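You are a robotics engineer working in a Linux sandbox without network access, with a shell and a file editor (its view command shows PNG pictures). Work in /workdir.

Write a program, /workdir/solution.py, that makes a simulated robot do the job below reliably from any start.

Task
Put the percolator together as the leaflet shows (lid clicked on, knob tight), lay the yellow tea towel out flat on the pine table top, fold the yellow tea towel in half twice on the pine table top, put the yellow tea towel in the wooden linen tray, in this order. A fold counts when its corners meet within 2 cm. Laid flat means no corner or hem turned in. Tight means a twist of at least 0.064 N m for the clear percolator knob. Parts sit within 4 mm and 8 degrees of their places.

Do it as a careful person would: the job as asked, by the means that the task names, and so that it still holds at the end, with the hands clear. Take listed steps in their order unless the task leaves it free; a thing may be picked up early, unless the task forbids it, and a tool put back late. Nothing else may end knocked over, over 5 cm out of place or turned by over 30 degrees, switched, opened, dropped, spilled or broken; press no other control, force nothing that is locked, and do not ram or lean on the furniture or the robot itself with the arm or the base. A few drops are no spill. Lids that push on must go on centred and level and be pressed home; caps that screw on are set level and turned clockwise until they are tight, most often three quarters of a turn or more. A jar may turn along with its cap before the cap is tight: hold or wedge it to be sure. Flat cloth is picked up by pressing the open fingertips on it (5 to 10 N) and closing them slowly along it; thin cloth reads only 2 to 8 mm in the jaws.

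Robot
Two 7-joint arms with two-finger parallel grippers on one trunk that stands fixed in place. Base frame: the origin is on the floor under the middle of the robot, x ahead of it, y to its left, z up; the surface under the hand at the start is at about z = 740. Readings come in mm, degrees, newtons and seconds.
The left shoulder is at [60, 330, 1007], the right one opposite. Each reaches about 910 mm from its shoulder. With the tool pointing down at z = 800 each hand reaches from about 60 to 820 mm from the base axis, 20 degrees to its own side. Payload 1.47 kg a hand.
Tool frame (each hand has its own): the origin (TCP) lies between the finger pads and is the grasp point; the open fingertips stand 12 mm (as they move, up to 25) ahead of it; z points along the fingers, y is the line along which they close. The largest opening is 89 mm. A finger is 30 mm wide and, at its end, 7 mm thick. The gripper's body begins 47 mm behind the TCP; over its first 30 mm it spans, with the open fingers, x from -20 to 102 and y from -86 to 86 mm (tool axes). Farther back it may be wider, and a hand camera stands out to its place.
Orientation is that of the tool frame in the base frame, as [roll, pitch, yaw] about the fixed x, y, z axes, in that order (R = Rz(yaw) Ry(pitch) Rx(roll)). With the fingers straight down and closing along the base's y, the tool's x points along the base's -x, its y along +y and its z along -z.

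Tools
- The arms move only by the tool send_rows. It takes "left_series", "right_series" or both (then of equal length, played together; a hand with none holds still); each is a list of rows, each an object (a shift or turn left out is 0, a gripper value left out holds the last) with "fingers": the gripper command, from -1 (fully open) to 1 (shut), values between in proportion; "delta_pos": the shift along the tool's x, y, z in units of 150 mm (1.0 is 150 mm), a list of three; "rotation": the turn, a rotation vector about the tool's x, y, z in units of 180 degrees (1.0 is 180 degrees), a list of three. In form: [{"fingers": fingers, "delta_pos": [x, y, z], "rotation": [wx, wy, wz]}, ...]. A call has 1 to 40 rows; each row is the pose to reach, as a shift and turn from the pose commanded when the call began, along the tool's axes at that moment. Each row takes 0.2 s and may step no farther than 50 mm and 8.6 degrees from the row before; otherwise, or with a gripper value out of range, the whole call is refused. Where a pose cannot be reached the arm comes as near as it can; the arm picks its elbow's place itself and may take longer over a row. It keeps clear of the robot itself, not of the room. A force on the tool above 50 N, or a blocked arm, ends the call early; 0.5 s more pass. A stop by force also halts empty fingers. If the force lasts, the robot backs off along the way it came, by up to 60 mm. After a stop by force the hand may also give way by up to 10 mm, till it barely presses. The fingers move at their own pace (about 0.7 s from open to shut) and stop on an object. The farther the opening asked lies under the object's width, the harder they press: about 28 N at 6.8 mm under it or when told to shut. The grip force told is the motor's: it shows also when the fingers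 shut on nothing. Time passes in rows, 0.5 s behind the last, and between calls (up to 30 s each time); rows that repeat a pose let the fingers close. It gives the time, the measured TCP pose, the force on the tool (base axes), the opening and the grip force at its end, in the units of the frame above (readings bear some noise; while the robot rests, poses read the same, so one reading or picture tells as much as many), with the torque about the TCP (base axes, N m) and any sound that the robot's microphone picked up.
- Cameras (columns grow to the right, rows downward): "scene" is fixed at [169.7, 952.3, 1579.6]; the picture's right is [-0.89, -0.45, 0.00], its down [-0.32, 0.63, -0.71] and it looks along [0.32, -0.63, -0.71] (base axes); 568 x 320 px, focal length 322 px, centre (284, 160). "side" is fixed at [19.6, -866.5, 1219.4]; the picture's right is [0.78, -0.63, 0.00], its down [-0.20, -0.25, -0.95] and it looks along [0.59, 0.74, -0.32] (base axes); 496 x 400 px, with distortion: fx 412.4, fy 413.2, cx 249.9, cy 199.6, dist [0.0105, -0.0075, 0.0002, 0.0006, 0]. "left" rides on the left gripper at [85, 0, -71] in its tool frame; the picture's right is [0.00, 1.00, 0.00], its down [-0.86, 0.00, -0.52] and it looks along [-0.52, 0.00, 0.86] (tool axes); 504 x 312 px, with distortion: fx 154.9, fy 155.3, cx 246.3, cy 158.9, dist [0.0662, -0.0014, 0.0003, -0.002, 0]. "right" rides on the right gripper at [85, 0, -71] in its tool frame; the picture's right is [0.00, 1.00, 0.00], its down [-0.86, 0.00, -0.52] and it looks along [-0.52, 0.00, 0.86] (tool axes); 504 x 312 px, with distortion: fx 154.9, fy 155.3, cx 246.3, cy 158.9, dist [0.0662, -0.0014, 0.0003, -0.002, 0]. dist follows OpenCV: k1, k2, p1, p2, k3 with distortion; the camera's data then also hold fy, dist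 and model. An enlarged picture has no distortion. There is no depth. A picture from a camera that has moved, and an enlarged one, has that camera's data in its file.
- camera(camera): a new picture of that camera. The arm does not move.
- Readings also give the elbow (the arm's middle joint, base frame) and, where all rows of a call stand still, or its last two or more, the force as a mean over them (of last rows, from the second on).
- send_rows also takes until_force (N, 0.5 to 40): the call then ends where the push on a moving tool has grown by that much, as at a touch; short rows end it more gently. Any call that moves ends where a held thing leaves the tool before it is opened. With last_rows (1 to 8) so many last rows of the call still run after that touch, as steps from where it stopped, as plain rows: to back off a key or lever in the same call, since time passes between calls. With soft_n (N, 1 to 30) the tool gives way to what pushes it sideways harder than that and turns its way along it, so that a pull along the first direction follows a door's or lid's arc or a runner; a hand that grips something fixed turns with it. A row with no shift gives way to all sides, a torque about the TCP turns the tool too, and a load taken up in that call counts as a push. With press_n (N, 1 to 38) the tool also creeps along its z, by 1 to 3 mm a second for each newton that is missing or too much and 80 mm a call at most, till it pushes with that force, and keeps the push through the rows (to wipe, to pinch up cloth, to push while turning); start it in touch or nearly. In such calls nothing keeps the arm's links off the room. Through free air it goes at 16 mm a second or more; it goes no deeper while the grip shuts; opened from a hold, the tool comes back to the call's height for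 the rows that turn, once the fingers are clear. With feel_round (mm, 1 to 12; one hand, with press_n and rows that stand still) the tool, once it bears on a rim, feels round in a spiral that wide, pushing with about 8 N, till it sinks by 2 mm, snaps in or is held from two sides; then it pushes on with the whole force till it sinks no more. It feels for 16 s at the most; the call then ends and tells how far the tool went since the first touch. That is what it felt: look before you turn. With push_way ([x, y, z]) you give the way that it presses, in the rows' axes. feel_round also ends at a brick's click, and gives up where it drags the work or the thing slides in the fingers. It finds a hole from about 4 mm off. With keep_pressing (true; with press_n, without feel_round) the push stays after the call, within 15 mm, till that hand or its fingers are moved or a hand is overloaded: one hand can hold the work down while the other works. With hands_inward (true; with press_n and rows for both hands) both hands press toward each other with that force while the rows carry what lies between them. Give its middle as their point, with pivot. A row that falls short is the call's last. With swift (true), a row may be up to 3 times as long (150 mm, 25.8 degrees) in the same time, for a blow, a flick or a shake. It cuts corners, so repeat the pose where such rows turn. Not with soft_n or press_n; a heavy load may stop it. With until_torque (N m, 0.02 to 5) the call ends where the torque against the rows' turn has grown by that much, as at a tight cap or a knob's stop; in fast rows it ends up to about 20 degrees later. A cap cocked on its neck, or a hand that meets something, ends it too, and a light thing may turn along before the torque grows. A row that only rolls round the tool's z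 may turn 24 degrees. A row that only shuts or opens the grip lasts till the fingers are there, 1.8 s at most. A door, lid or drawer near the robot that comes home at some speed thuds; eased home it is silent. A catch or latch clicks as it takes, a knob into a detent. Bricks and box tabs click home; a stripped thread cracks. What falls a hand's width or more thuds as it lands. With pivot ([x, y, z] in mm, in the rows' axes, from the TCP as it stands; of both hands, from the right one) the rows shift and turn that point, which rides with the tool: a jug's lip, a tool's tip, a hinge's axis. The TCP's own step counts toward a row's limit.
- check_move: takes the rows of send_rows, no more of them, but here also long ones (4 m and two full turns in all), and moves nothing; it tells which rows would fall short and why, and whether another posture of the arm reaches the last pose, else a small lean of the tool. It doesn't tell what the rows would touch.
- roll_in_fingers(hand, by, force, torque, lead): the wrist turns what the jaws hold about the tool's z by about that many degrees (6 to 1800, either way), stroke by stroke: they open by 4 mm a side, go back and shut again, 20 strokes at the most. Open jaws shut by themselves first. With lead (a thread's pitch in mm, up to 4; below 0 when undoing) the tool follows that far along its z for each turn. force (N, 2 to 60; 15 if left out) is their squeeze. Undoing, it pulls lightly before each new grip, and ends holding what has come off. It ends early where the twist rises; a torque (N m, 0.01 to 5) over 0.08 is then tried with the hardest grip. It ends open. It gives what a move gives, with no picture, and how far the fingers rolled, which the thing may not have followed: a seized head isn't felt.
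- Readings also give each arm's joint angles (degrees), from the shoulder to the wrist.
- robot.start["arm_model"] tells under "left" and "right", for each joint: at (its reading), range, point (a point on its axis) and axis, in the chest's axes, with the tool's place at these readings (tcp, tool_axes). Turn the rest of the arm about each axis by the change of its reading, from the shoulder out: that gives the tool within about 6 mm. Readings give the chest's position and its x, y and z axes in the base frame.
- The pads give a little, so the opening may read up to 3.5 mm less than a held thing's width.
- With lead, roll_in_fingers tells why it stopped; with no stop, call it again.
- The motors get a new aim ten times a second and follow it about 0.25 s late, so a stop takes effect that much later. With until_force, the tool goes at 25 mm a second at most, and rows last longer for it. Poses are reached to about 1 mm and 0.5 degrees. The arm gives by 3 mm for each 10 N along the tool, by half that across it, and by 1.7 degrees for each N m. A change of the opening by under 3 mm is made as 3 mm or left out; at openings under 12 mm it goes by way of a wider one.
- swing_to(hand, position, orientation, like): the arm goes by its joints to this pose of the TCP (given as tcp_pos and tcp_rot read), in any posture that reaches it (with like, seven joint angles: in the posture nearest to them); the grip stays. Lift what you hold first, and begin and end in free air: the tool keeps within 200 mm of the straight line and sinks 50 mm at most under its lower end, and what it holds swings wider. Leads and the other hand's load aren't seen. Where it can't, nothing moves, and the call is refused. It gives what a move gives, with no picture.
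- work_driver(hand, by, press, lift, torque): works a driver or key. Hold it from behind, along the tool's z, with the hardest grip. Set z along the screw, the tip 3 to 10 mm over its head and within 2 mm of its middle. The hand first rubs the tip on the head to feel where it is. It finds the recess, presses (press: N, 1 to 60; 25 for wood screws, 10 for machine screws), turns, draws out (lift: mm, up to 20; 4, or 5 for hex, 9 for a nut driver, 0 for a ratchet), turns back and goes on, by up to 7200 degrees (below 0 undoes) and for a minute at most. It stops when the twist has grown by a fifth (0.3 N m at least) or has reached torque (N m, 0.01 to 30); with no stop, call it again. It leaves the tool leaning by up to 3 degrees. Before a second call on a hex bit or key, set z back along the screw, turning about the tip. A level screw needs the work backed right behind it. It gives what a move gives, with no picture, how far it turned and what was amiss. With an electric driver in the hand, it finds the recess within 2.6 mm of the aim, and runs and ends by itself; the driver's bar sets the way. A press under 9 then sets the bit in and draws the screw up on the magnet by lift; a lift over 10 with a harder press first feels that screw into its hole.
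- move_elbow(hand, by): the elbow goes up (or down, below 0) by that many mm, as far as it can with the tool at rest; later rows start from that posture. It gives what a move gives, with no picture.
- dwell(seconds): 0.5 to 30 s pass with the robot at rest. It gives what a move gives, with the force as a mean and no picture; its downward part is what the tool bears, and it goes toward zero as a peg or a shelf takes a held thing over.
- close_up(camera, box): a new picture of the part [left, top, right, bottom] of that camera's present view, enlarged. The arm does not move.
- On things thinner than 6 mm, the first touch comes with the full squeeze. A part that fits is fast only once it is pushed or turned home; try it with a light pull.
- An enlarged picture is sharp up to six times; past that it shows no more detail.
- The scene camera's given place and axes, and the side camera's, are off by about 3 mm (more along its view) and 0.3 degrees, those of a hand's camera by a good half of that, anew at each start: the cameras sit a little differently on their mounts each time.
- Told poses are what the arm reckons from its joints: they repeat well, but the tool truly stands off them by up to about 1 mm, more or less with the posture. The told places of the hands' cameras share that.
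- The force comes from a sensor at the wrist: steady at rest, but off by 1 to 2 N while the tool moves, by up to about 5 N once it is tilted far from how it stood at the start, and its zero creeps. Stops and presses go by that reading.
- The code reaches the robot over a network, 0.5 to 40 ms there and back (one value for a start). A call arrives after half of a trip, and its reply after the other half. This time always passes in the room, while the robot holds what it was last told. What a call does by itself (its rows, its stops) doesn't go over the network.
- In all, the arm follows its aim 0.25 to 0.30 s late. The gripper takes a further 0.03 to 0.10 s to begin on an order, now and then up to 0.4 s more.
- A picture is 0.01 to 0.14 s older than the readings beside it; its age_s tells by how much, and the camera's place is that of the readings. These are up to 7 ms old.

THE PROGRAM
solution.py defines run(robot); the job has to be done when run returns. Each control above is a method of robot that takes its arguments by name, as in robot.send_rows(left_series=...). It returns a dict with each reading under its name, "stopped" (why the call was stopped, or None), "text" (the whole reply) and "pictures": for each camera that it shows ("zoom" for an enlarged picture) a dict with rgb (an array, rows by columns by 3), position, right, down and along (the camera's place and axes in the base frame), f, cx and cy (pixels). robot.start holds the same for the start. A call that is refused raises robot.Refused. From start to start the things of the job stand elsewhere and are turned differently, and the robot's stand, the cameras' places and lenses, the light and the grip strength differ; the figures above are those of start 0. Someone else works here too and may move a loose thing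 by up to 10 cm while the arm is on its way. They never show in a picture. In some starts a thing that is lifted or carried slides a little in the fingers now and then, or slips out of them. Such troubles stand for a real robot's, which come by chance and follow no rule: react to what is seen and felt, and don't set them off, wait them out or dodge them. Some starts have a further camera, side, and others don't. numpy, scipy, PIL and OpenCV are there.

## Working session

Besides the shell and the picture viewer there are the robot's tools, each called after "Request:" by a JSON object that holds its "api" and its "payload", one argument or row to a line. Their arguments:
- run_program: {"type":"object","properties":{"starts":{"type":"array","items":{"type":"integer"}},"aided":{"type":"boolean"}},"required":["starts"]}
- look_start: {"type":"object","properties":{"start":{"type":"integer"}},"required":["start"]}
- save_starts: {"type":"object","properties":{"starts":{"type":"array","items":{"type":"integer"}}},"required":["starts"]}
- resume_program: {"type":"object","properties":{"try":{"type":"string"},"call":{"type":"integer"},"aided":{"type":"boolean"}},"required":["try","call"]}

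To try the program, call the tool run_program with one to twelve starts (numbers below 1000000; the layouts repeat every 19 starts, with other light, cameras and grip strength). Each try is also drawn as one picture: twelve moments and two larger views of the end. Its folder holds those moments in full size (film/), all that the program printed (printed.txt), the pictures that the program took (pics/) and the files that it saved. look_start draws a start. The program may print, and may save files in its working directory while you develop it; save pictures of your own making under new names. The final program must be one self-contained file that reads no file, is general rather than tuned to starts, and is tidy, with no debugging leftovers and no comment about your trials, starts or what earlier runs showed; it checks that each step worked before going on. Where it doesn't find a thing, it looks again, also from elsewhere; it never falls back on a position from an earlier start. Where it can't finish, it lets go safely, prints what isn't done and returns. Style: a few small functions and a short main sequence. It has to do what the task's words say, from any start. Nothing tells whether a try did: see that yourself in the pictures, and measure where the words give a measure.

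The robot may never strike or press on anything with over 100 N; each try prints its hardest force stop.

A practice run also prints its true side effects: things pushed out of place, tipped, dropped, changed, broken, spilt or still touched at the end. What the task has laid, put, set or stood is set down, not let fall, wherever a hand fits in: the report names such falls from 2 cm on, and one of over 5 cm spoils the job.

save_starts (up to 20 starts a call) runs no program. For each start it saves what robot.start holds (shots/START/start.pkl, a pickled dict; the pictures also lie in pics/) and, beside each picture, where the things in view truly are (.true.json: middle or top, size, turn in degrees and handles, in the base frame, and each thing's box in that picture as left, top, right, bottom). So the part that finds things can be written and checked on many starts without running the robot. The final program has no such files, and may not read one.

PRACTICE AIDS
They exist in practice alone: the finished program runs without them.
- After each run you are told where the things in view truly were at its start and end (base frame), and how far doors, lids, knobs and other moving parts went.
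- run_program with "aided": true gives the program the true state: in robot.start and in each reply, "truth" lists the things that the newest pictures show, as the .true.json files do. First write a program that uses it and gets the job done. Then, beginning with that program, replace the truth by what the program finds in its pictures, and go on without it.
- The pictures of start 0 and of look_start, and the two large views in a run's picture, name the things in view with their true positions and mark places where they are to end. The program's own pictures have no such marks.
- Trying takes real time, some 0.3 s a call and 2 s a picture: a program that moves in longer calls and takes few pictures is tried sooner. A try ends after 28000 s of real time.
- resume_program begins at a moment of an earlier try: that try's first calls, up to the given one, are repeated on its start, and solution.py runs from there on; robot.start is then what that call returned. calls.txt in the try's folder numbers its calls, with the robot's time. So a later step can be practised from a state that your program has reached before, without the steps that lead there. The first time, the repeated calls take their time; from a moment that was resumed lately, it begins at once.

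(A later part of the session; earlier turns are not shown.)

```bash
cd /workdir/dev; cat p2_view.py p4_towel_see.py; cat p7_room.py
```

```text
# ---------------------------------------------------------------- pictures

class View:
    """A picture with its camera."""

    def __init__(self, picture, shift):
        self.rgb = picture["rgb"]
        self.eye = np.array(picture["position"], float) + shift
        self.axes = np.array([picture["right"], picture["down"], picture["along"]], float)
        self.focal = np.array([picture["f"], picture.get("fy", picture["f"])], float)
        self.centre = np.array([picture["cx"], picture["cy"]], float)
        self.dist = np.array(picture.get("dist", np.zeros(5)), float)
        self.size = np.array(self.rgb.shape[1::-1])

    def project(self, points):
        local = (np.asarray(points, float) - self.eye) @ self.axes.T
        depth = np.maximum(local[..., 2], 1e-3)
        x, y = local[..., 0] / depth, local[..., 1] / depth
        k1, k2, p1, p2, _ = self.dist
        r2 = np.minimum(x * x + y * y, 9.0)
        gain = 1 + k1 * r2 + k2 * r2 * r2
        bent = np.stack([x * gain + 2 * p1 * x * y + p2 * (r2 + 2 * x * x),
                         y * gain + p1 * (r2 + 2 * y * y) + 2 * p2 * x * y], -1)
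        return bent * self.focal + self.centre - 0.5

    def rays(self, pixels):
        flat = (np.asarray(pixels, float).reshape(-1, 1, 2) + 0.5 - self.centre) / self.focal
        flat = cv2.undistortPoints(flat, np.eye(3), self.dist).reshape(-1, 2)
        return np.c_[flat, np.ones(len(flat))] @ self.axes

    def on_level(self, pixels, z):
        rays = self.rays(pixels)
        return self.eye + rays * ((z - self.eye[2]) / rays[:, 2:])

    def box_round(self, points):
        """The part of the picture that holds these points."""
        pixels = self.project(points).reshape(-1, 2)
        low = np.clip(pixels.min(0), 0, self.size - 30)
        return [int(round(edge)) for edge in np.r_[low, np.clip(pixels.max(0), low + 30, self.size)]]


def patch(low, high, z):
    return np.array([[x, y, z] for x in (low[0], high[0]) for y in (low[1], high[1])])


def circle(middle, radius):
    return middle + np.c_[radius * toward(np.arange(0, 360, 30)).T, np.zeros(12)]


def lab_of(rgb, blur=0.8):
    """Lightness, redness and yellowness."""
    return cv2.cvtColor(cv2.GaussianBlur(rgb.astype(np.float32) / 255.0, (0, 0), blur), cv2.COLOR_RGB2Lab)


def disc(radius):
    size = 2 * int(round(radius)) + 1
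    return cv2.getStructuringElement(cv2.MORPH_ELLIPSE, (size, size))


def morph(mask, how, radius):
    return cv2.morphologyEx(mask.astype(np.uint8), how, disc(radius)) > 0


def largest(mask, weight=None):
    labels, count = ndimage.label(mask)
    if not count:
        return mask
    return labels == 1 + np.argmax(ndimage.sum(mask if weight is None else weight, labels, range(1, count + 1)))


class Plan:
    """What some views show of a level, drawn from above; rows run along x, columns along y."""

    def __init__(self, views, low, high, z, cell=1.0):
        self.low, self.cell = np.array(low, float), cell
        self.xy = np.stack(np.meshgrid(*[np.arange(a, b, cell) for a, b in zip(low, high)], indexing="ij"), -1)
        points = np.dstack([self.xy, np.full(self.xy.shape[:2], z)])
        self.rgb = np.zeros(self.xy.shape[:2] + (3,), np.uint8)
        self.seen = np.zeros(self.xy.shape[:2], bool)
        for view in views:
            pixels = view.project(points).astype(np.float32)
            inside = ((pixels >= 0) & (pixels <= view.size - 1)).all(-1)
            self.rgb[inside] = cv2.remap(view.rgb, pixels, None, cv2.INTER_LINEAR)[inside]
            self.seen |= inside

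    def outline(self, mask):
        """The mask's border, anticlockwise, a point for each millimetre."""
        loops, _ = cv2.findContours(mask.astype(np.uint8), cv2.RETR_EXTERNAL, cv2.CHAIN_APPROX_NONE)
        loop = max(loops, key=len)[:, 0, ::-1] * self.cell + self.low
        loop = ndimage.gaussian_filter1d(loop, 1.5, axis=0, mode="wrap")
        if cv2.contourArea(loop.astype(np.float32), oriented=True) < 0:
            loop = loop[::-1]
        run = np.r_[0, np.cumsum(np.linalg.norm(np.diff(loop, axis=0), axis=1))]
        return np.stack([np.interp(np.arange(0, run[-1]), run, c) for c in loop.T], -1)


# ---------------------------------------------------------------- seeing the towel

LONG, SHORT = 435.0, 340.0
Tip = collections.namedtuple("Tip", "point inward angle")


def local_mean(values, where, reach):
    """The mean of the values round each cell, over the marked cells alone."""
    where = where.astype(np.float32)
    total, weight = 1e-6 * np.median(values[where > 0]), 1e-6
    for width, share in ((reach, 1.0), (3 * reach, 0.01)):
        total = total + share * cv2.GaussianBlur(values * where, (0, 0), width)
        weight = weight + share * cv2.GaussianBlur(where, (0, 0), width)
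    return total / weight


def sharpness(lab, wood):
    """How much the colour changes at each cell, measured against the grain of the wood."""
    slopes = np.dstack(np.gradient(lab, axis=(0, 1)))
    for _ in range(3):
        spread = np.cov(slopes[wood].T) + 0.008 * np.eye(6)
        sharp = np.sqrt(np.einsum("...i,ij,...j", slopes, np.linalg.inv(spread), slopes, optimize=True))
        wood = wood & (sharp < 4.5)
    return sharp


def towel_mask(plan, allowed):
    """Where the plan shows the towel: what lies round its yellow squares and is walled off from the wood."""
    lab = lab_of(plan.rgb)
    light, red, yellow = np.moveaxis(lab, -1, 0)
    usable = morph(plan.seen & allowed, cv2.MORPH_ERODE, 1)
    woody = usable & (red > np.percentile(red[usable], 80))
    red0, yellow0 = np.median(red[woody]), np.median(yellow[woody])
    gold = usable & (yellow > yellow0 + max(11.0, 0.4 * (np.percentile(yellow[usable], 99.7) - yellow0)))
    gold = morph(gold & (red < 0.3 * yellow), cv2.MORPH_OPEN, 2)
    far = ndimage.distance_transform_edt(~gold)
    bare = usable & (far > 30) & (yellow > 0.4 * yellow0) & (red > 0.4 * red0)
    if not gold.any() or bare.sum() < 500:
        return gold
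    walls = morph(sharpness(lab, bare) > 6.0, cv2.MORPH_CLOSE, 1)
    rooms, _ = ndimage.label(~walls & usable & ~morph(gold, cv2.MORPH_CLOSE, 17))
    wood = np.isin(rooms, rooms[(bare & (far > 38) | (far > 65)) & (rooms > 0)])
    light0, red0, yellow0 = (local_mean(c, wood & (yellow > 0.3 * yellow0), 8) for c in (light, red, yellow))
    shade = (light < light0 - 2) & (red * yellow0 > (red0 + 1) * yellow)
    mask = morph(usable & (far < 65) & ~wood & ~shade & (red > -0.3 * yellow - 6), cv2.MORPH_OPEN, 2)
    mask = largest(morph(ndimage.binary_fill_holes(morph(mask, cv2.MORPH_CLOSE, 3)), cv2.MORPH_OPEN, 3), gold)
    return morph(morph(mask, cv2.MORPH_CLOSE, 11), cv2.MORPH_ERODE, 1)


def tips_of(outline, arm=32):
    """The outline's pointed places."""
    back, ahead = np.roll(outline, arm, 0) - outline, np.roll(outline, -arm, 0) - outline
    angle = (np.degrees(np.arctan2(back[:, 1], back[:, 0]) - np.arctan2(ahead[:, 1], ahead[:, 0]))) % 360
    tips = []
    for i in np.flatnonzero((angle == ndimage.minimum_filter1d(angle, arm + 1, mode="wrap")) & (angle < 140)):
        sides = [outline[(i + way * np.arange(7, arm + 12)) % len(outline)] for way in (1, -1)]
        ways = [unit(s[len(s) // 2:].mean(0) - s[:len(s) // 2].mean(0)) for s in sides]
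        point, opening = outline[i], (heading(ways[1]) - heading(ways[0])) % 360
        if 50 < opening < 130:
            run = np.linalg.solve(np.c_[ways[0], -ways[1]], sides[1].mean(0) - sides[0].mean(0))
            meeting = sides[0].mean(0) + run[0] * ways[0]
            point = meeting if norm(meeting - point) < 9 else point
        tips.append(Tip(point, heading(ways[0]) + opening / 2, opening))
    return tips


def corners_of(outline):
    """Where the outline's four sides meet: near left, near right, far right, far left."""
    box = cv2.boxPoints(cv2.minAreaRect(outline.astype(np.float32)))
    box = box[np.argsort([(heading(p - box.mean(0)) - 90) % 360 for p in box])]
    lines = []
    for a, b in zip(box, np.roll(box, -1, 0)):
        along, inward = ((outline - a) @ toward(heading(b - a) + turn) for turn in (0, 90))
        side = outline[(np.abs(along / norm(b - a) - 0.5) < 0.38) & (inward < 35)]
        if len(side) < 30:
            return box
        dx, dy, x, y = cv2.fitLine(side.astype(np.float32), cv2.DIST_HUBER, 0, 0.01, 0.01).ravel()
        lines.append([-dy, dx, dx * y - dy * x])
    pairs = np.stack([np.roll(lines, 1, 0), lines], 1)
    return np.linalg.solve(pairs[..., :2], pairs[..., 2:])[..., 0]


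class Sight:
    """The towel as it lies: its outline, its tips, and the way its checks run."""

    def __init__(self, plan, allowed):
        self.plan, self.mask = plan, towel_mask(plan, allowed)
        if self.mask.sum() < 3000:
            raise Failed("the towel was not found")
        self.outline = plan.outline(self.mask)
        self.corners = corners_of(self.outline)
        self.missing = np.linalg.norm(self.outline[:, None] - self.corners, axis=2).min(0)
        inside = allowed & plan.seen
        inside[[0, -1]] = inside[:, [0, -1]] = False
        inside = morph(inside, cv2.MORPH_ERODE, 4)
        self.tips = [tip for tip in tips_of(self.outline) if self.at(inside, tip.point)]
        down, across = np.gradient(lab_of(plan.rgb, 1.5)[..., 2])
        slope = (down + 1j * across) * morph(self.mask, cv2.MORPH_ERODE, 4)
        fourfold = slope ** 4 / (np.abs(slope) ** 2 + 1e-9)
        fourfold = ndimage.gaussian_filter(fourfold.real, 9) + 1j * ndimage.gaussian_filter(fourfold.imag, 9)
        self.grain = self.mask * fourfold / (np.abs(fourfold) + 1e-12)

    def at(self, field, points):
        cells = np.clip(np.rint(points - self.plan.low).astype(int), 0, np.array(field.shape) - 1)
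        return field[cells[..., 0], cells[..., 1]]

    def with_grain(self, points, direction):
        """1 where the checks at these points run along this direction, -1 where they run aslant."""
        return float(np.mean(self.at(self.grain, points) * np.exp(-4j * np.radians(direction))).real)

    def squareness(self, tip):
        """How much a tip looks like one of the towel's own corners, up to 1."""
        return self.with_grain(tip.point + 28 * toward(tip.inward), tip.inward + 45) - abs(tip.angle - 90) / 45

    def is_box(self, width, depth, slack):
        """Whether it lies square before the robot with this size, nothing missing and nothing sticking out."""
        sides = np.roll(self.corners, -1, 0) - self.corners
        sizes = np.linalg.norm(sides, axis=1) - [width, depth, width, depth]
        askew = max(abs(wrap(heading(side), 90.0)) for side in sides)
        shape = self.corners.astype(np.float32)
        stray = max(abs(cv2.pointPolygonTest(shape, point.tolist(), True)) for point in self.outline[::3])
        missing = self.missing.max()
        log('   box', width, depth, 'sizes', sizes, 'askew', round(askew), 'stray', round(stray, 1), 'missing', round(missing, 1)) if np.abs(sizes).max() < 50 else 0  #DBG
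        return max(np.abs(sizes).max(), stray, missing) < slack and askew < 15

    def long_hems(self):
        """Pairs of tips that a long hem on top seems to join: (score, left tip, right tip, way into the cloth)."""
        found = []
        for a, b in itertools.permutations(self.tips, 2):
            run = b.point - a.point
            if run[1] < 0 and 350 < norm(run) < 460:
                normal = toward(heading(run) + 90)
                normal *= np.sign(normal @ (toward(a.inward) + toward(b.inward)))
                strip = a.point + np.linspace(0.12, 0.88, 30)[:, None] * run + 24 * normal
                ends = sum(max(0.0, self.squareness(tip)) for tip in (a, b))
                found.append((self.with_grain(strip, heading(run)) - abs(norm(run) - LONG) / 400 + 0.1 * ends,
                              a, b, heading(normal)))
        return sorted(found, key=lambda hem: -hem[0])


# ---------------------------------------------------------------- making room

TRAY_LENGTH, TRAY_WIDTH, TRAY_RIM = 285.0, 225.0, TABLE + 45.0


def rectangle(length, width):
    """A closed line that runs clockwise."""
    return np.array([[1, 1], [1, -1], [-1, -1], [-1, 1], [1, 1]]) * [length / 2, width / 2]


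def placed(points, middle, yaw):
    return middle + points @ np.array([toward(yaw), toward(yaw + 90)])


def best_match(plan, tone, lines, yaws):
    """Where lines with the higher tone on their left suit the plan best: (score up to 1, middle, yaw)."""
    slope = np.array(np.gradient(cv2.GaussianBlur(tone, (0, 0), 0.8)))
    slope *= morph(plan.seen, cv2.MORPH_ERODE, 3) / (np.hypot(*slope) + 0.03)
    edges = [edge for line in lines for edge in zip(line, line[1:])]
    points = np.concatenate([np.linspace(a, b, int(norm(b - a))) for a, b in edges]) / plan.cell
    normals = np.concatenate([[toward(heading(b - a) + 90)] * int(norm(b - a)) for a, b in edges])
    margin = int(np.linalg.norm(points, axis=1).max()) + 1
    found = []
    for yaw in yaws:
        stencil = np.zeros((2 * margin + 1, 2 * margin + 1, 2), np.float32)
        np.add.at(stencil, tuple(np.rint(placed(points, margin, yaw)).astype(int).T), placed(normals, 0, yaw) / len(points))
        scores = sum(cv2.filter2D(slope[k], -1, stencil[..., k], borderType=cv2.BORDER_CONSTANT) for k in (0, 1))
        found.append((scores.max(), plan.xy.reshape(-1, 2)[scores.argmax()], yaw))
    return max(found, key=lambda match: match[0])


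def steepest(plan, axis):
    """Where the pine's warm colour sets in along x (axis 0) or y (axis 1)."""
    tone = lab_of(plan.rgb)[..., 1:].sum(-1)
    across = np.ma.median(np.ma.array(tone, mask=~plan.seen), axis=1 - axis).filled(np.nan)
    rise = np.nan_to_num(ndimage.gaussian_filter1d(across, 1.5, order=1, mode="nearest"))
    if rise.max() < 1.2:
        raise Failed("the table's edge was not found")
    log('   edge', axis, round(rise.max(), 1))  #DBG
    return plan.low[axis] + plan.cell * rise.argmax()


def see_table(view):
    """The table's front and right edges, and the draining tray's right end."""
    front = steepest(Plan([view], (140, -350), (340, 150), TABLE, 2.0), 0) + 4
    right = steepest(Plan([view], (front + 420, -650), (front + 560, -300), TABLE, 2.0), 1)
    plan = Plan([view], (front, right + 200), (front + 400, 480), TABLE + 8, 2.0)
    _, red, yellow = np.moveaxis(lab_of(plan.rgb), -1, 0)
    teal = largest(morph((red < -7) & (yellow < 18), cv2.MORPH_OPEN, 3))
    if teal.sum() < 1500:
        raise Failed("the draining tray was not found")
    return front, right, plan.xy[teal][:, 1].min()


def see_leaflet(view):
    """The middle of the leaflet's foot, and how far its nearer end stands out before that."""
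    plan = Plan([view], (480, -400), (800, 450), TABLE, 2.0)
    score, foot, yaw = best_match(plan, paleness(plan.rgb), [np.array([[0, 210], [0, -210]])], np.arange(-25.0, 25.0))
    log('   leaflet', round(score, 2), foot, yaw)  #DBG
    if score < 0.4:
        raise Failed("the leaflet was not found")
    return foot, 210 * abs(toward(yaw)[1])


def see_tray(view, low, high, yaw=0.0):
    """The linen tray's rim is darker than the table, and the walls inside are darker again."""
    plan = Plan([view], low, high, TRAY_RIM, 2.0)
    lines = [rectangle(TRAY_LENGTH - less, TRAY_WIDTH - less) for less in (0, 12)]
    return best_match(plan, np.log(plan.rgb.mean(-1, dtype=np.float32) + 25), lines, round(yaw) + np.arange(-60.0, 60.0))


def park(arms, *hands):
    goals = {h: pose((330, 450 * SIDE[h]), TABLE + 340, 70 * SIDE[h]) for h in hands}
    arms.travel(goals, TABLE + 260, gap=OPEN)
    for hand, goal in goals.items():
        arms.swing(hand, goal)


def survey(arms, see):
    """Look over the whole table, from one place after another till `see` finds what it seeks."""
    def look(stand):
        arms.travel({"left": pose(stand, TABLE + 400, 0, (-10, 0))}, TABLE + 260, gap=OPEN)
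        return see(arms.picture("left", patch((140, -650), (780, 480), TABLE)))

    stands = itertools.cycle(((400, 0), (370, 90), (440, -40), (350, 20)))
    return persist(lambda: look(next(stands)))


def push_leaflet(arms, wanted):
    """Push the leaflet back a little with shut fingers if it stands nearer than wanted; returns where it then begins."""
    def at(x, height):
        return {h: pose((x, foot[1] - 30 + 110 * SIDE[h]), TABLE + 32 + height, 20 * SIDE[h]) for h in HANDS}

    foot, slant = survey(arms, see_leaflet)
    if foot[0] - slant < wanted - 8:
        start, end = foot[0] - 0.7 * slant - 32, np.clip(wanted, foot[0], foot[0] + 38) - 3
        park(arms, "left")
        arms.travel(at(start, 55), TABLE + 210, gap=0)
        touched = arms.move(at(start, 0), speed=25, until_force=3)
        height = arms.place("left")[2] - TABLE - 27 if touched else 0.0
        arms.move(at(start, height))
        arms.move(at(end - 13 + 0.5 * height, height), speed=25, until_force=20)
        arms.move(at(end - 35, 180))
        park(arms, "left", "right")
        foot, slant = survey(arms, see_leaflet)
    return foot[0] - slant


class Tray:
    """The right hand's work on the linen tray."""

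    def __init__(self, arms, near):
        self.arms, self.middle, self.yaw = arms, near, 0.0
        self.find()
        self.home = self.middle, self.yaw

    def find(self):
        """Measure its place from straight above; returns the picture."""
        for shift in ((0, 0), (0, 0), (0, 150), (0, 0), (60, -120), (0, 0)):
            near = self.middle + shift
            out = unit(near - self.arms.shoulder["right"])
            self.arms.travel({"right": pose(near - 59 * out, TABLE + 310, heading(out) - 180, 18 * out)}, TABLE + 260, gap=OPEN)
            view = self.arms.picture("right", patch(near - 240, near + 240, TRAY_RIM))
            score, middle, yaw = see_tray(view, near - 260, near + 260, self.yaw)
            log('TRAY', round(score, 2), middle, yaw, *[np.r_[middle - t['centre'][:2], yaw - t['yaw'] - 90] for t in self.arms.robot.seen if 'linen tray' in t['name']])  #DBG
            if score > 0.33:
                self.middle, self.yaw = middle, yaw
                if norm(middle - near) < 45:
                    return view
        raise Failed("the linen tray was not found")

    def drag(self, middle, yaw):
        """Slide it by its right wall; returns whether the hand had hold of that."""
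        arms = self.arms
        start, *way = (pose(xy + (TRAY_WIDTH / 2 - 3) * toward(turn - 90), TRAY_RIM + 6, turn - 180)
                       for xy, turn in zip(np.linspace(self.middle, middle, 7), np.linspace(self.yaw, yaw, 7)))
        arms.travel({"right": raised(start, 32)}, TABLE + 200, gap=34)
        arms.move({"right": start}, speed=25, until_force=5)
        held = arms.place("right")[2] < start[2] + 6
        if held:
            arms.fingers(["right"], 0)
            held = 2 < arms.gap("right") < 10
        say(arms, 'wall', 'right')  #DBG
        if held:
            arms.move({"right": way}, speed=80, spin=25)
            self.middle, self.yaw = middle, yaw
        arms.fingers(["right"], 30)
        arms.move({"right": raised(arms.aim["right"], 60)}, speed=100)
        return held

    def slide(self, middle, yaw, first=False):
        """Bring it to this place. On the first slide, its home is where the hand truly took it from."""
        for _ in range(5):
            held = self.drag(middle, yaw)
            self.find()
            if first and not held:
                self.home = self.middle, self.yaw
            elif first and norm(self.middle - middle) > 25:
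                self.home = self.home[0] + self.middle - middle, self.home[1]
            first = first and not held
            if norm(self.middle - middle) < 15 and abs(self.yaw - yaw) < 6:
                return
        raise Failed("the linen tray could not be slid to its place")


def make_room(arms, pot):
    """Slide the linen tray aside; returns it, and the corners of the part of the table that is then clear."""
    park(arms, "left", "right")
    front, edge, drainer = survey(arms, see_table)
    room_truth(arms, front, edge, drainer)  #DBG
    left = min(drainer, pot[1] - 145)
    right = max(min(left - 590, -355), edge + 62)
    near = survey(arms, lambda view: see_tray(view, (front - 30, edge - 100), (front + 520, drainer)))[1]
    park(arms, "left")
    tray = Tray(arms, near)
    tray.slide(np.array([front + 180, right - TRAY_WIDTH / 2]), 0.0, first=True)
    park(arms, "right")
    return tray, (front, right), (push_leaflet(arms, max(front + 15, 270) + 372), left)
```

```bash
cd /workdir/dev; for f in tw.py e21.py v.py r.py dbg.py ../mk.sh; do echo "#### $f"; cat $f; done
```

```text
#### tw.py
_N = [0]; _LAST = []
def mark(spots):
    if not _LAST: return
    im, px, f = _LAST
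    for s in spots.values():
        for k in (-1, 1):
            c = s.pose[:2] + k * (s.gap / 2 + 3) * toward(s.pose[3] + 90); cv2.line(im, px(c - 15 * toward(s.pose[3])), px(c + 15 * toward(s.pose[3])), (0, 0, 0), 4)
    cv2.imwrite(f, im[::-1, ::-1, ::-1])
def towel_truth(arms, *cams):
    for c in cams:
        try: arms.robot.camera(camera=c)
        except Exception: continue
    return true_corners(arms)
def true_corners(arms):
    for t in arms.robot.seen:
        if t['name'] == 'yellow tea towel':
            log('   true', np.array(t['own_corners']).astype(int).tolist(), 'open', t['lies_open'], 'top', t['top_z']); return np.array(t['own_corners'])
def draw(tw, S, tag=''):
    plan = S.plan; c = true_corners(tw.arms) if hasattr(tw.arms.robot, 'seen') else None
    _N[0] += 1
    np.savez_compressed(f'q{_N[0]:02d}_{tag}.npz', rgb=plan.rgb, seen=plan.seen, low=plan.low, zone=np.r_[tw.low, tw.high], true=c if c is not None else np.zeros(0))
    im = plan.rgb.copy()
    q = np.clip(((S.outline - plan.low) / plan.cell).round().astype(int), 0, np.array(im.shape[:2]) - 1); im[q[:, 0], q[:, 1]] = (0, 0, 255)
    px = lambda w: tuple(int(k) for k in ((w[:2] - plan.low) / plan.cell)[::-1])
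    for t in S.tips: cv2.line(im, px(t.point), px(t.point + 30 * toward(t.inward)), (255, 0, 0), 2)
    for k in ([] if c is None else c): cv2.circle(im, px(k), 6, (0, 120, 0) if k[2] < 748 else (255, 0, 255), 2)
    hems = S.long_hems(); cv2.polylines(im, [np.array([px(k) for k in S.corners])], True, (255, 0, 255), 1)
    for h in hems[:1]: cv2.line(im, px(h[1].point), px(h[2].point), (0, 255, 255) if h[0] > 0.7 else (90, 90, 90), 2)
    cv2.imwrite(f'p{_N[0]:02d}_{tag}.png', im[::-1, ::-1, ::-1]); _LAST[:] = [im, px, f'p{_N[0]:02d}_{tag}.png']
    log(f'LOOK{_N[0]}', tag, 'area', round(S.mask.sum() / LONG / SHORT, 3), 'hems', [round(h[0], 2) for h in hems[:3]])
def true_zone(a, robot, move=True):
    pc = Percolator(a); a.swing('left', pc.upright((400, 330), TABLE + 440)); persist(pc.calibrate)
    T = {t['name']: t for t in robot.start['truth']}
    a.swing('left', pose((380, 330), 1080, 45)); a.swing('right', pose((380, -330), 1080, -45))
    T.update(truth(robot, 'right', 'left'))
    a.move({'right': pose((430, -50), 1100, -20)}); T.update(truth(robot, 'right'))
    x0 = T['pine table top']['top'][0] - 405
    D = T['draining tray']; ang = np.radians(D['yaw'] + 90)
    left = min(D['centre'][1] - 135 * np.cos(ang) - 105 * abs(np.sin(ang)), T['percolator pot']['centre'][1] - 145)
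    width = min(590, left - (T['pine table top']['top'][1] - 497 - 190 + 225))
    L = T['linen box']; c = np.array(L['top'][:2]); ang = L['yaw'] + 90
    g = c + toward(ang - 90) * 109.5
    yaw = a.easy_yaw('right', g, ang, 180, wrist=0)
    if move:
        a.travel({'right': pose(g, 785, yaw)}, 900, gap=45); a.fingers(['right'], 0)
        a.move({'right': pose([x0 + 180, left - width - 222], 786, yaw - ang)}, speed=100); a.fingers(['right'], 45); a.move({'right': raised(a.aim['right'], 120)})
    F = T['percolator leaflet']; c = np.array(F['centre'][:2]); foot = c[0] - 96.5; ang = F['yaw'] + 90
    front = foot - 210 * abs(np.sin(np.radians(ang))); want = x0 + 15 + 375
    if front < want and move:
        goal = min(foot + 40, max(want, foot + 3))
        def at(x, zz): return {h: pose((x, c[1] - 30 + 110 * SIDE[h]), zz, 20 * SIDE[h]) for h in HANDS}
        x = foot - 140 * abs(np.sin(np.radians(ang))) - 30
        a.travel(at(x, 772), 950, gap=0); a.move(at(goal - 13, 772), speed=50); a.move(at(goal - 30, 950))
        front = goal
    tw = Towel(a, (x0, left - width), (front, left)); log('zone', tw.low, tw.high); tw.tray = np.array([x0 + 180, left - width - 112.5])
    return tw
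def jaws(a, h, tag, r=38):
    v = a.picture(h, cube(a.place(h) - [0, 0, 25], r) * [1, 1, 1]); _N[0] += 1
    cv2.imwrite(f'j{_N[0]:02d}_{tag}.png', v.rgb[..., ::-1])
def near_look(tw, h, xy, tag, half=90):
    a = tw.arms; low, high = np.array(xy[:2]) - half, np.array(xy[:2]) + half
    plan = Plan([a.picture(h, patch(low, high, TABLE))], low, high, TABLE + 1, 0.5); c = true_corners(a); _N[0] += 1
    cv2.imwrite(f'j{_N[0]:02d}_{tag}.png', plan.rgb[::-1, ::-1, ::-1]); return c
def rect(S):
    box = cv2.boxPoints(cv2.minAreaRect(S.outline.astype(np.float32)))
    box = box[np.argsort(box[:, 0])]
    near, far = [p[np.argsort(-p[:, 1])] for p in (box[:2], box[2:])]
    def snap(p):
        t = min(S.tips, key=lambda t: norm(t.point - p)); return t.point if norm(t.point - p) < 25 else p
    return np.array([snap(p) for p in (*near, *far)])   # near left, near right, far left, far right
def side(a, xy, tag, r=150):
    for cam in ('side', 'scene'):
        try: v = View(a.robot.camera(camera=cam)['pictures'][cam], 0); im = a.robot.close_up(camera=cam, box=v.box_round(cube(xy, r)))['pictures']['zoom']['rgb']
        except Exception: continue
        _N[0] += 1; cv2.imwrite(f'j{_N[0]:02d}_{tag}.png', im[..., ::-1]); return
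def room_truth(a, front, right, drainer):
    a.robot.camera(camera='left'); T = {t['name']: t for t in a.robot.seen}; o = []
    if 'pine table top' in T: t = T['pine table top']['top']; o += [front - t[0] + 405, right - t[1] + 497]
    log('ROOM', *[round(k) for k in o], drainer)
def probe(a, tag, *hands, r=45):
    for c in ('scene', 'side', 'right', 'left'):
        try: a.robot.camera(camera=c)
        except Exception: continue
        t = [t for t in a.robot.seen if t['name'] == 'yellow tea towel']
        if t: break
    c = np.array(t[0]['own_corners']) if t else np.zeros((4, 3))
    log('P', tag.ljust(8), '<%d>' % round(np.linalg.norm(c[:, None] - c, axis=2).max()), ' '.join(','.join(str(int(k)) for k in p).ljust(13) for p in t[0]['own_corners']) if t else '', '|', *[f"{h[0]} {','.join(str(int(k)) for k in a.place(h))} g{a.gap(h):.1f} F{a.force(h)[2]:.0f} T{a.now[h + '_ft_torque'][0]:.2f},{a.now[h + '_ft_torque'][1]:.2f}" for h in hands])
    for h in hands: jaws(a, h, tag + '_' + h[0], r)
#### e21.py
def cloth(tw, rounds=9, stage=0):
    a = tw.arms; tray = tw.tray
    park(a, 'right'); by_hem = False
    for _ in range(rounds):
        try:
            S = tw.look()
            if S.is_box(LONG, SHORT, 12):
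                log('FOLD1'); stage = 1; park(a, 'left'); ends = tw.fold_once(S); tw.fold_again(*ends); park(a, 'right')
                tw.corner_look(ends[0] - [150, -19], 'folded'); S = tw.look(); probe(a, 'folded')
                if S.is_box(LONG / 2 + 3, SHORT / 2 + 3, 30):
                    park(a, 'left'); tw.smooth(S); park(a, 'right'); tw.corner_look(ends[0] - [150, -19], 'smoothed'); park(a, 'left'); probe(a, 'smoothed')
                    tray.find(); tray.slide(np.array([410., S.corners[:, 1].min() - 25 - TRAY_LENGTH / 2]), 90.0); park(a, 'right')
                    S = tw.look(); S.is_box(LONG / 2 + 3, SHORT / 2 + 3, 30); park(a, 'left')
                    log('AWAY'); tw.put_in(S, tray.middle, tray.yaw); park(a, 'right', 'left')
                    S = tw.look_in(tray.middle); probe(a, 'in'); park(a, 'left')
                    S.is_box(LONG / 2 + 3, SHORT / 2 + 3, 30)
                    a.move({'right': pose(tray.middle, TABLE + 260, -90)})
                    tw.pat(S, (14, 7), 6, 3, 'a'); tw.pat(S, (14, 7), 25, 12, 'b'); tw.pat(S, (20, 24), 20, 6, 'c'); tw.pat(S, (6, 0), 15, 6, 'd'); park(a, 'right')
                    log('DONE', a.now['t']); return True
            else:
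                tw.hem_helps = not (stage or by_hem and S.mask.sum() < 0.68 * LONG * SHORT)
                stage, by_hem = 0, False
                by_hem = tw.spread(S)
        except Failed as trouble:
            log('TROUBLE', trouble); tw.let_go()
        park(a, 'right', 'left')
        if a.now['t'] > LIMIT: break
    tw.look()
BITE = 38.0; LIMIT = 450; STACK = 5.3; SET = np.array([-11., 0.])
#### v.py
F1 = 17.0; F2 = 16.0; BIAS = 3.0; BITE = 38.0; BITE2 = 42.0; LIMIT = 520; IN = (18, 151, 6, 6)
def run(robot):
    a = Arms(Spy(robot)); pc = Percolator(a); a.swing('left', pc.upright((400, 330), TABLE + 440)); persist(pc.calibrate)
    tray, low, high = make_room(a, pc.places['pot']); log('ZONE', np.r_[low, high], a.camera_shift['left'], a.now['t'])
    tw = Towel(a, low, high); tw.tray = tray
    if not cloth(tw, ROUNDS): return
    park(a, 'left'); tray.find(); tray.slide(*tray.home); park(a, 'right'); probe(a, 'home')
#### r.py
ROUNDS = 10
#### dbg.py
import time as _time, pickle as _pickle
np.set_printoptions(precision=1, suppress=True, linewidth=200)
_T0 = _time.time()
def log(*a):
    with open('log.txt', 'a') as f: print(f'[{_time.time()-_T0:5.0f}]', *a, file=f)
def say(arms, tag, *hands):
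    n = arms.now
    for h in hands or HANDS:
        log(tag, 't', n['t'], h[0], arms.pose(h), 'F', arms.force(h), 'gap', arms.gap(h), n[h + '_gripper_force'], 'q', np.array(n[h + '_joint angles']).round(0).astype(int), (n['stopped'] or '')[:90], *[f'{k[:25]}: {str(v)[:110]}' for k, v in n.items() if ('reach' in k and k.startswith(h)) or 'sound' in k or 'hear' in k])
_TRUTH = {}
def truth(robot, *cams):
    for c in cams:
        r = robot.camera(camera=c)
        for t in r.get('truth', []): _TRUTH[t['name']] = t
    return _TRUTH
def corners(robot, cam='scene'):
    _TRUTH.pop('yellow tea towel', None)
    for c in (cam, 'side', 'right', 'left'):
        t = truth(robot, c).get('yellow tea towel')
        if t: break
    log('towel', np.array(t['own_corners']).astype(int).tolist(), 'open', t['lies_open'], 'top', t['top_z'])
    return np.array(t['own_corners'])
def cube(c, r):
    return np.array(c, float) + np.array([[i, j, k] for i in (-1, 1) for j in (-1, 1) for k in (-1, 1)]) * r
def snap(arms, cam, c, r):
    try:
        v = View(arms.robot.camera(camera=cam)['pictures'][cam]); return arms.robot.close_up(camera=cam, box=v.box_round(cube(c, r)))
    except Exception as e: log('snap', e)
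class Spy:
    """Keeps the truth of the newest picture."""
    def __init__(self, robot): self._r = robot; self.seen = []
    def __getattr__(self, k):
        f = getattr(self._r, k)
        if k != 'camera': return f
        def g(**kw):
            r = f(**kw); self.seen = r.get('truth', []); return r
        return g
def knob_truth(a):
    T = truth(a.robot, 'left'); log('    ', [(k[-4:], T[k]['centre'], T[k]['yaw'], T[k]['tilt'], T[k]['foot_top_z'][0]) for k in ('clear percolator knob', 'percolator lid', 'percolator pot') if k in T])
#### ../mk.sh
#!/bin/bash
cd /workdir/dev; cat p0_head.py p1_arms.py p2_view.py p3_parts_see.py p4_towel_see.py dbg.py "$@" > ../solution.py; cd ..; python3 -c "import solution"; date
```

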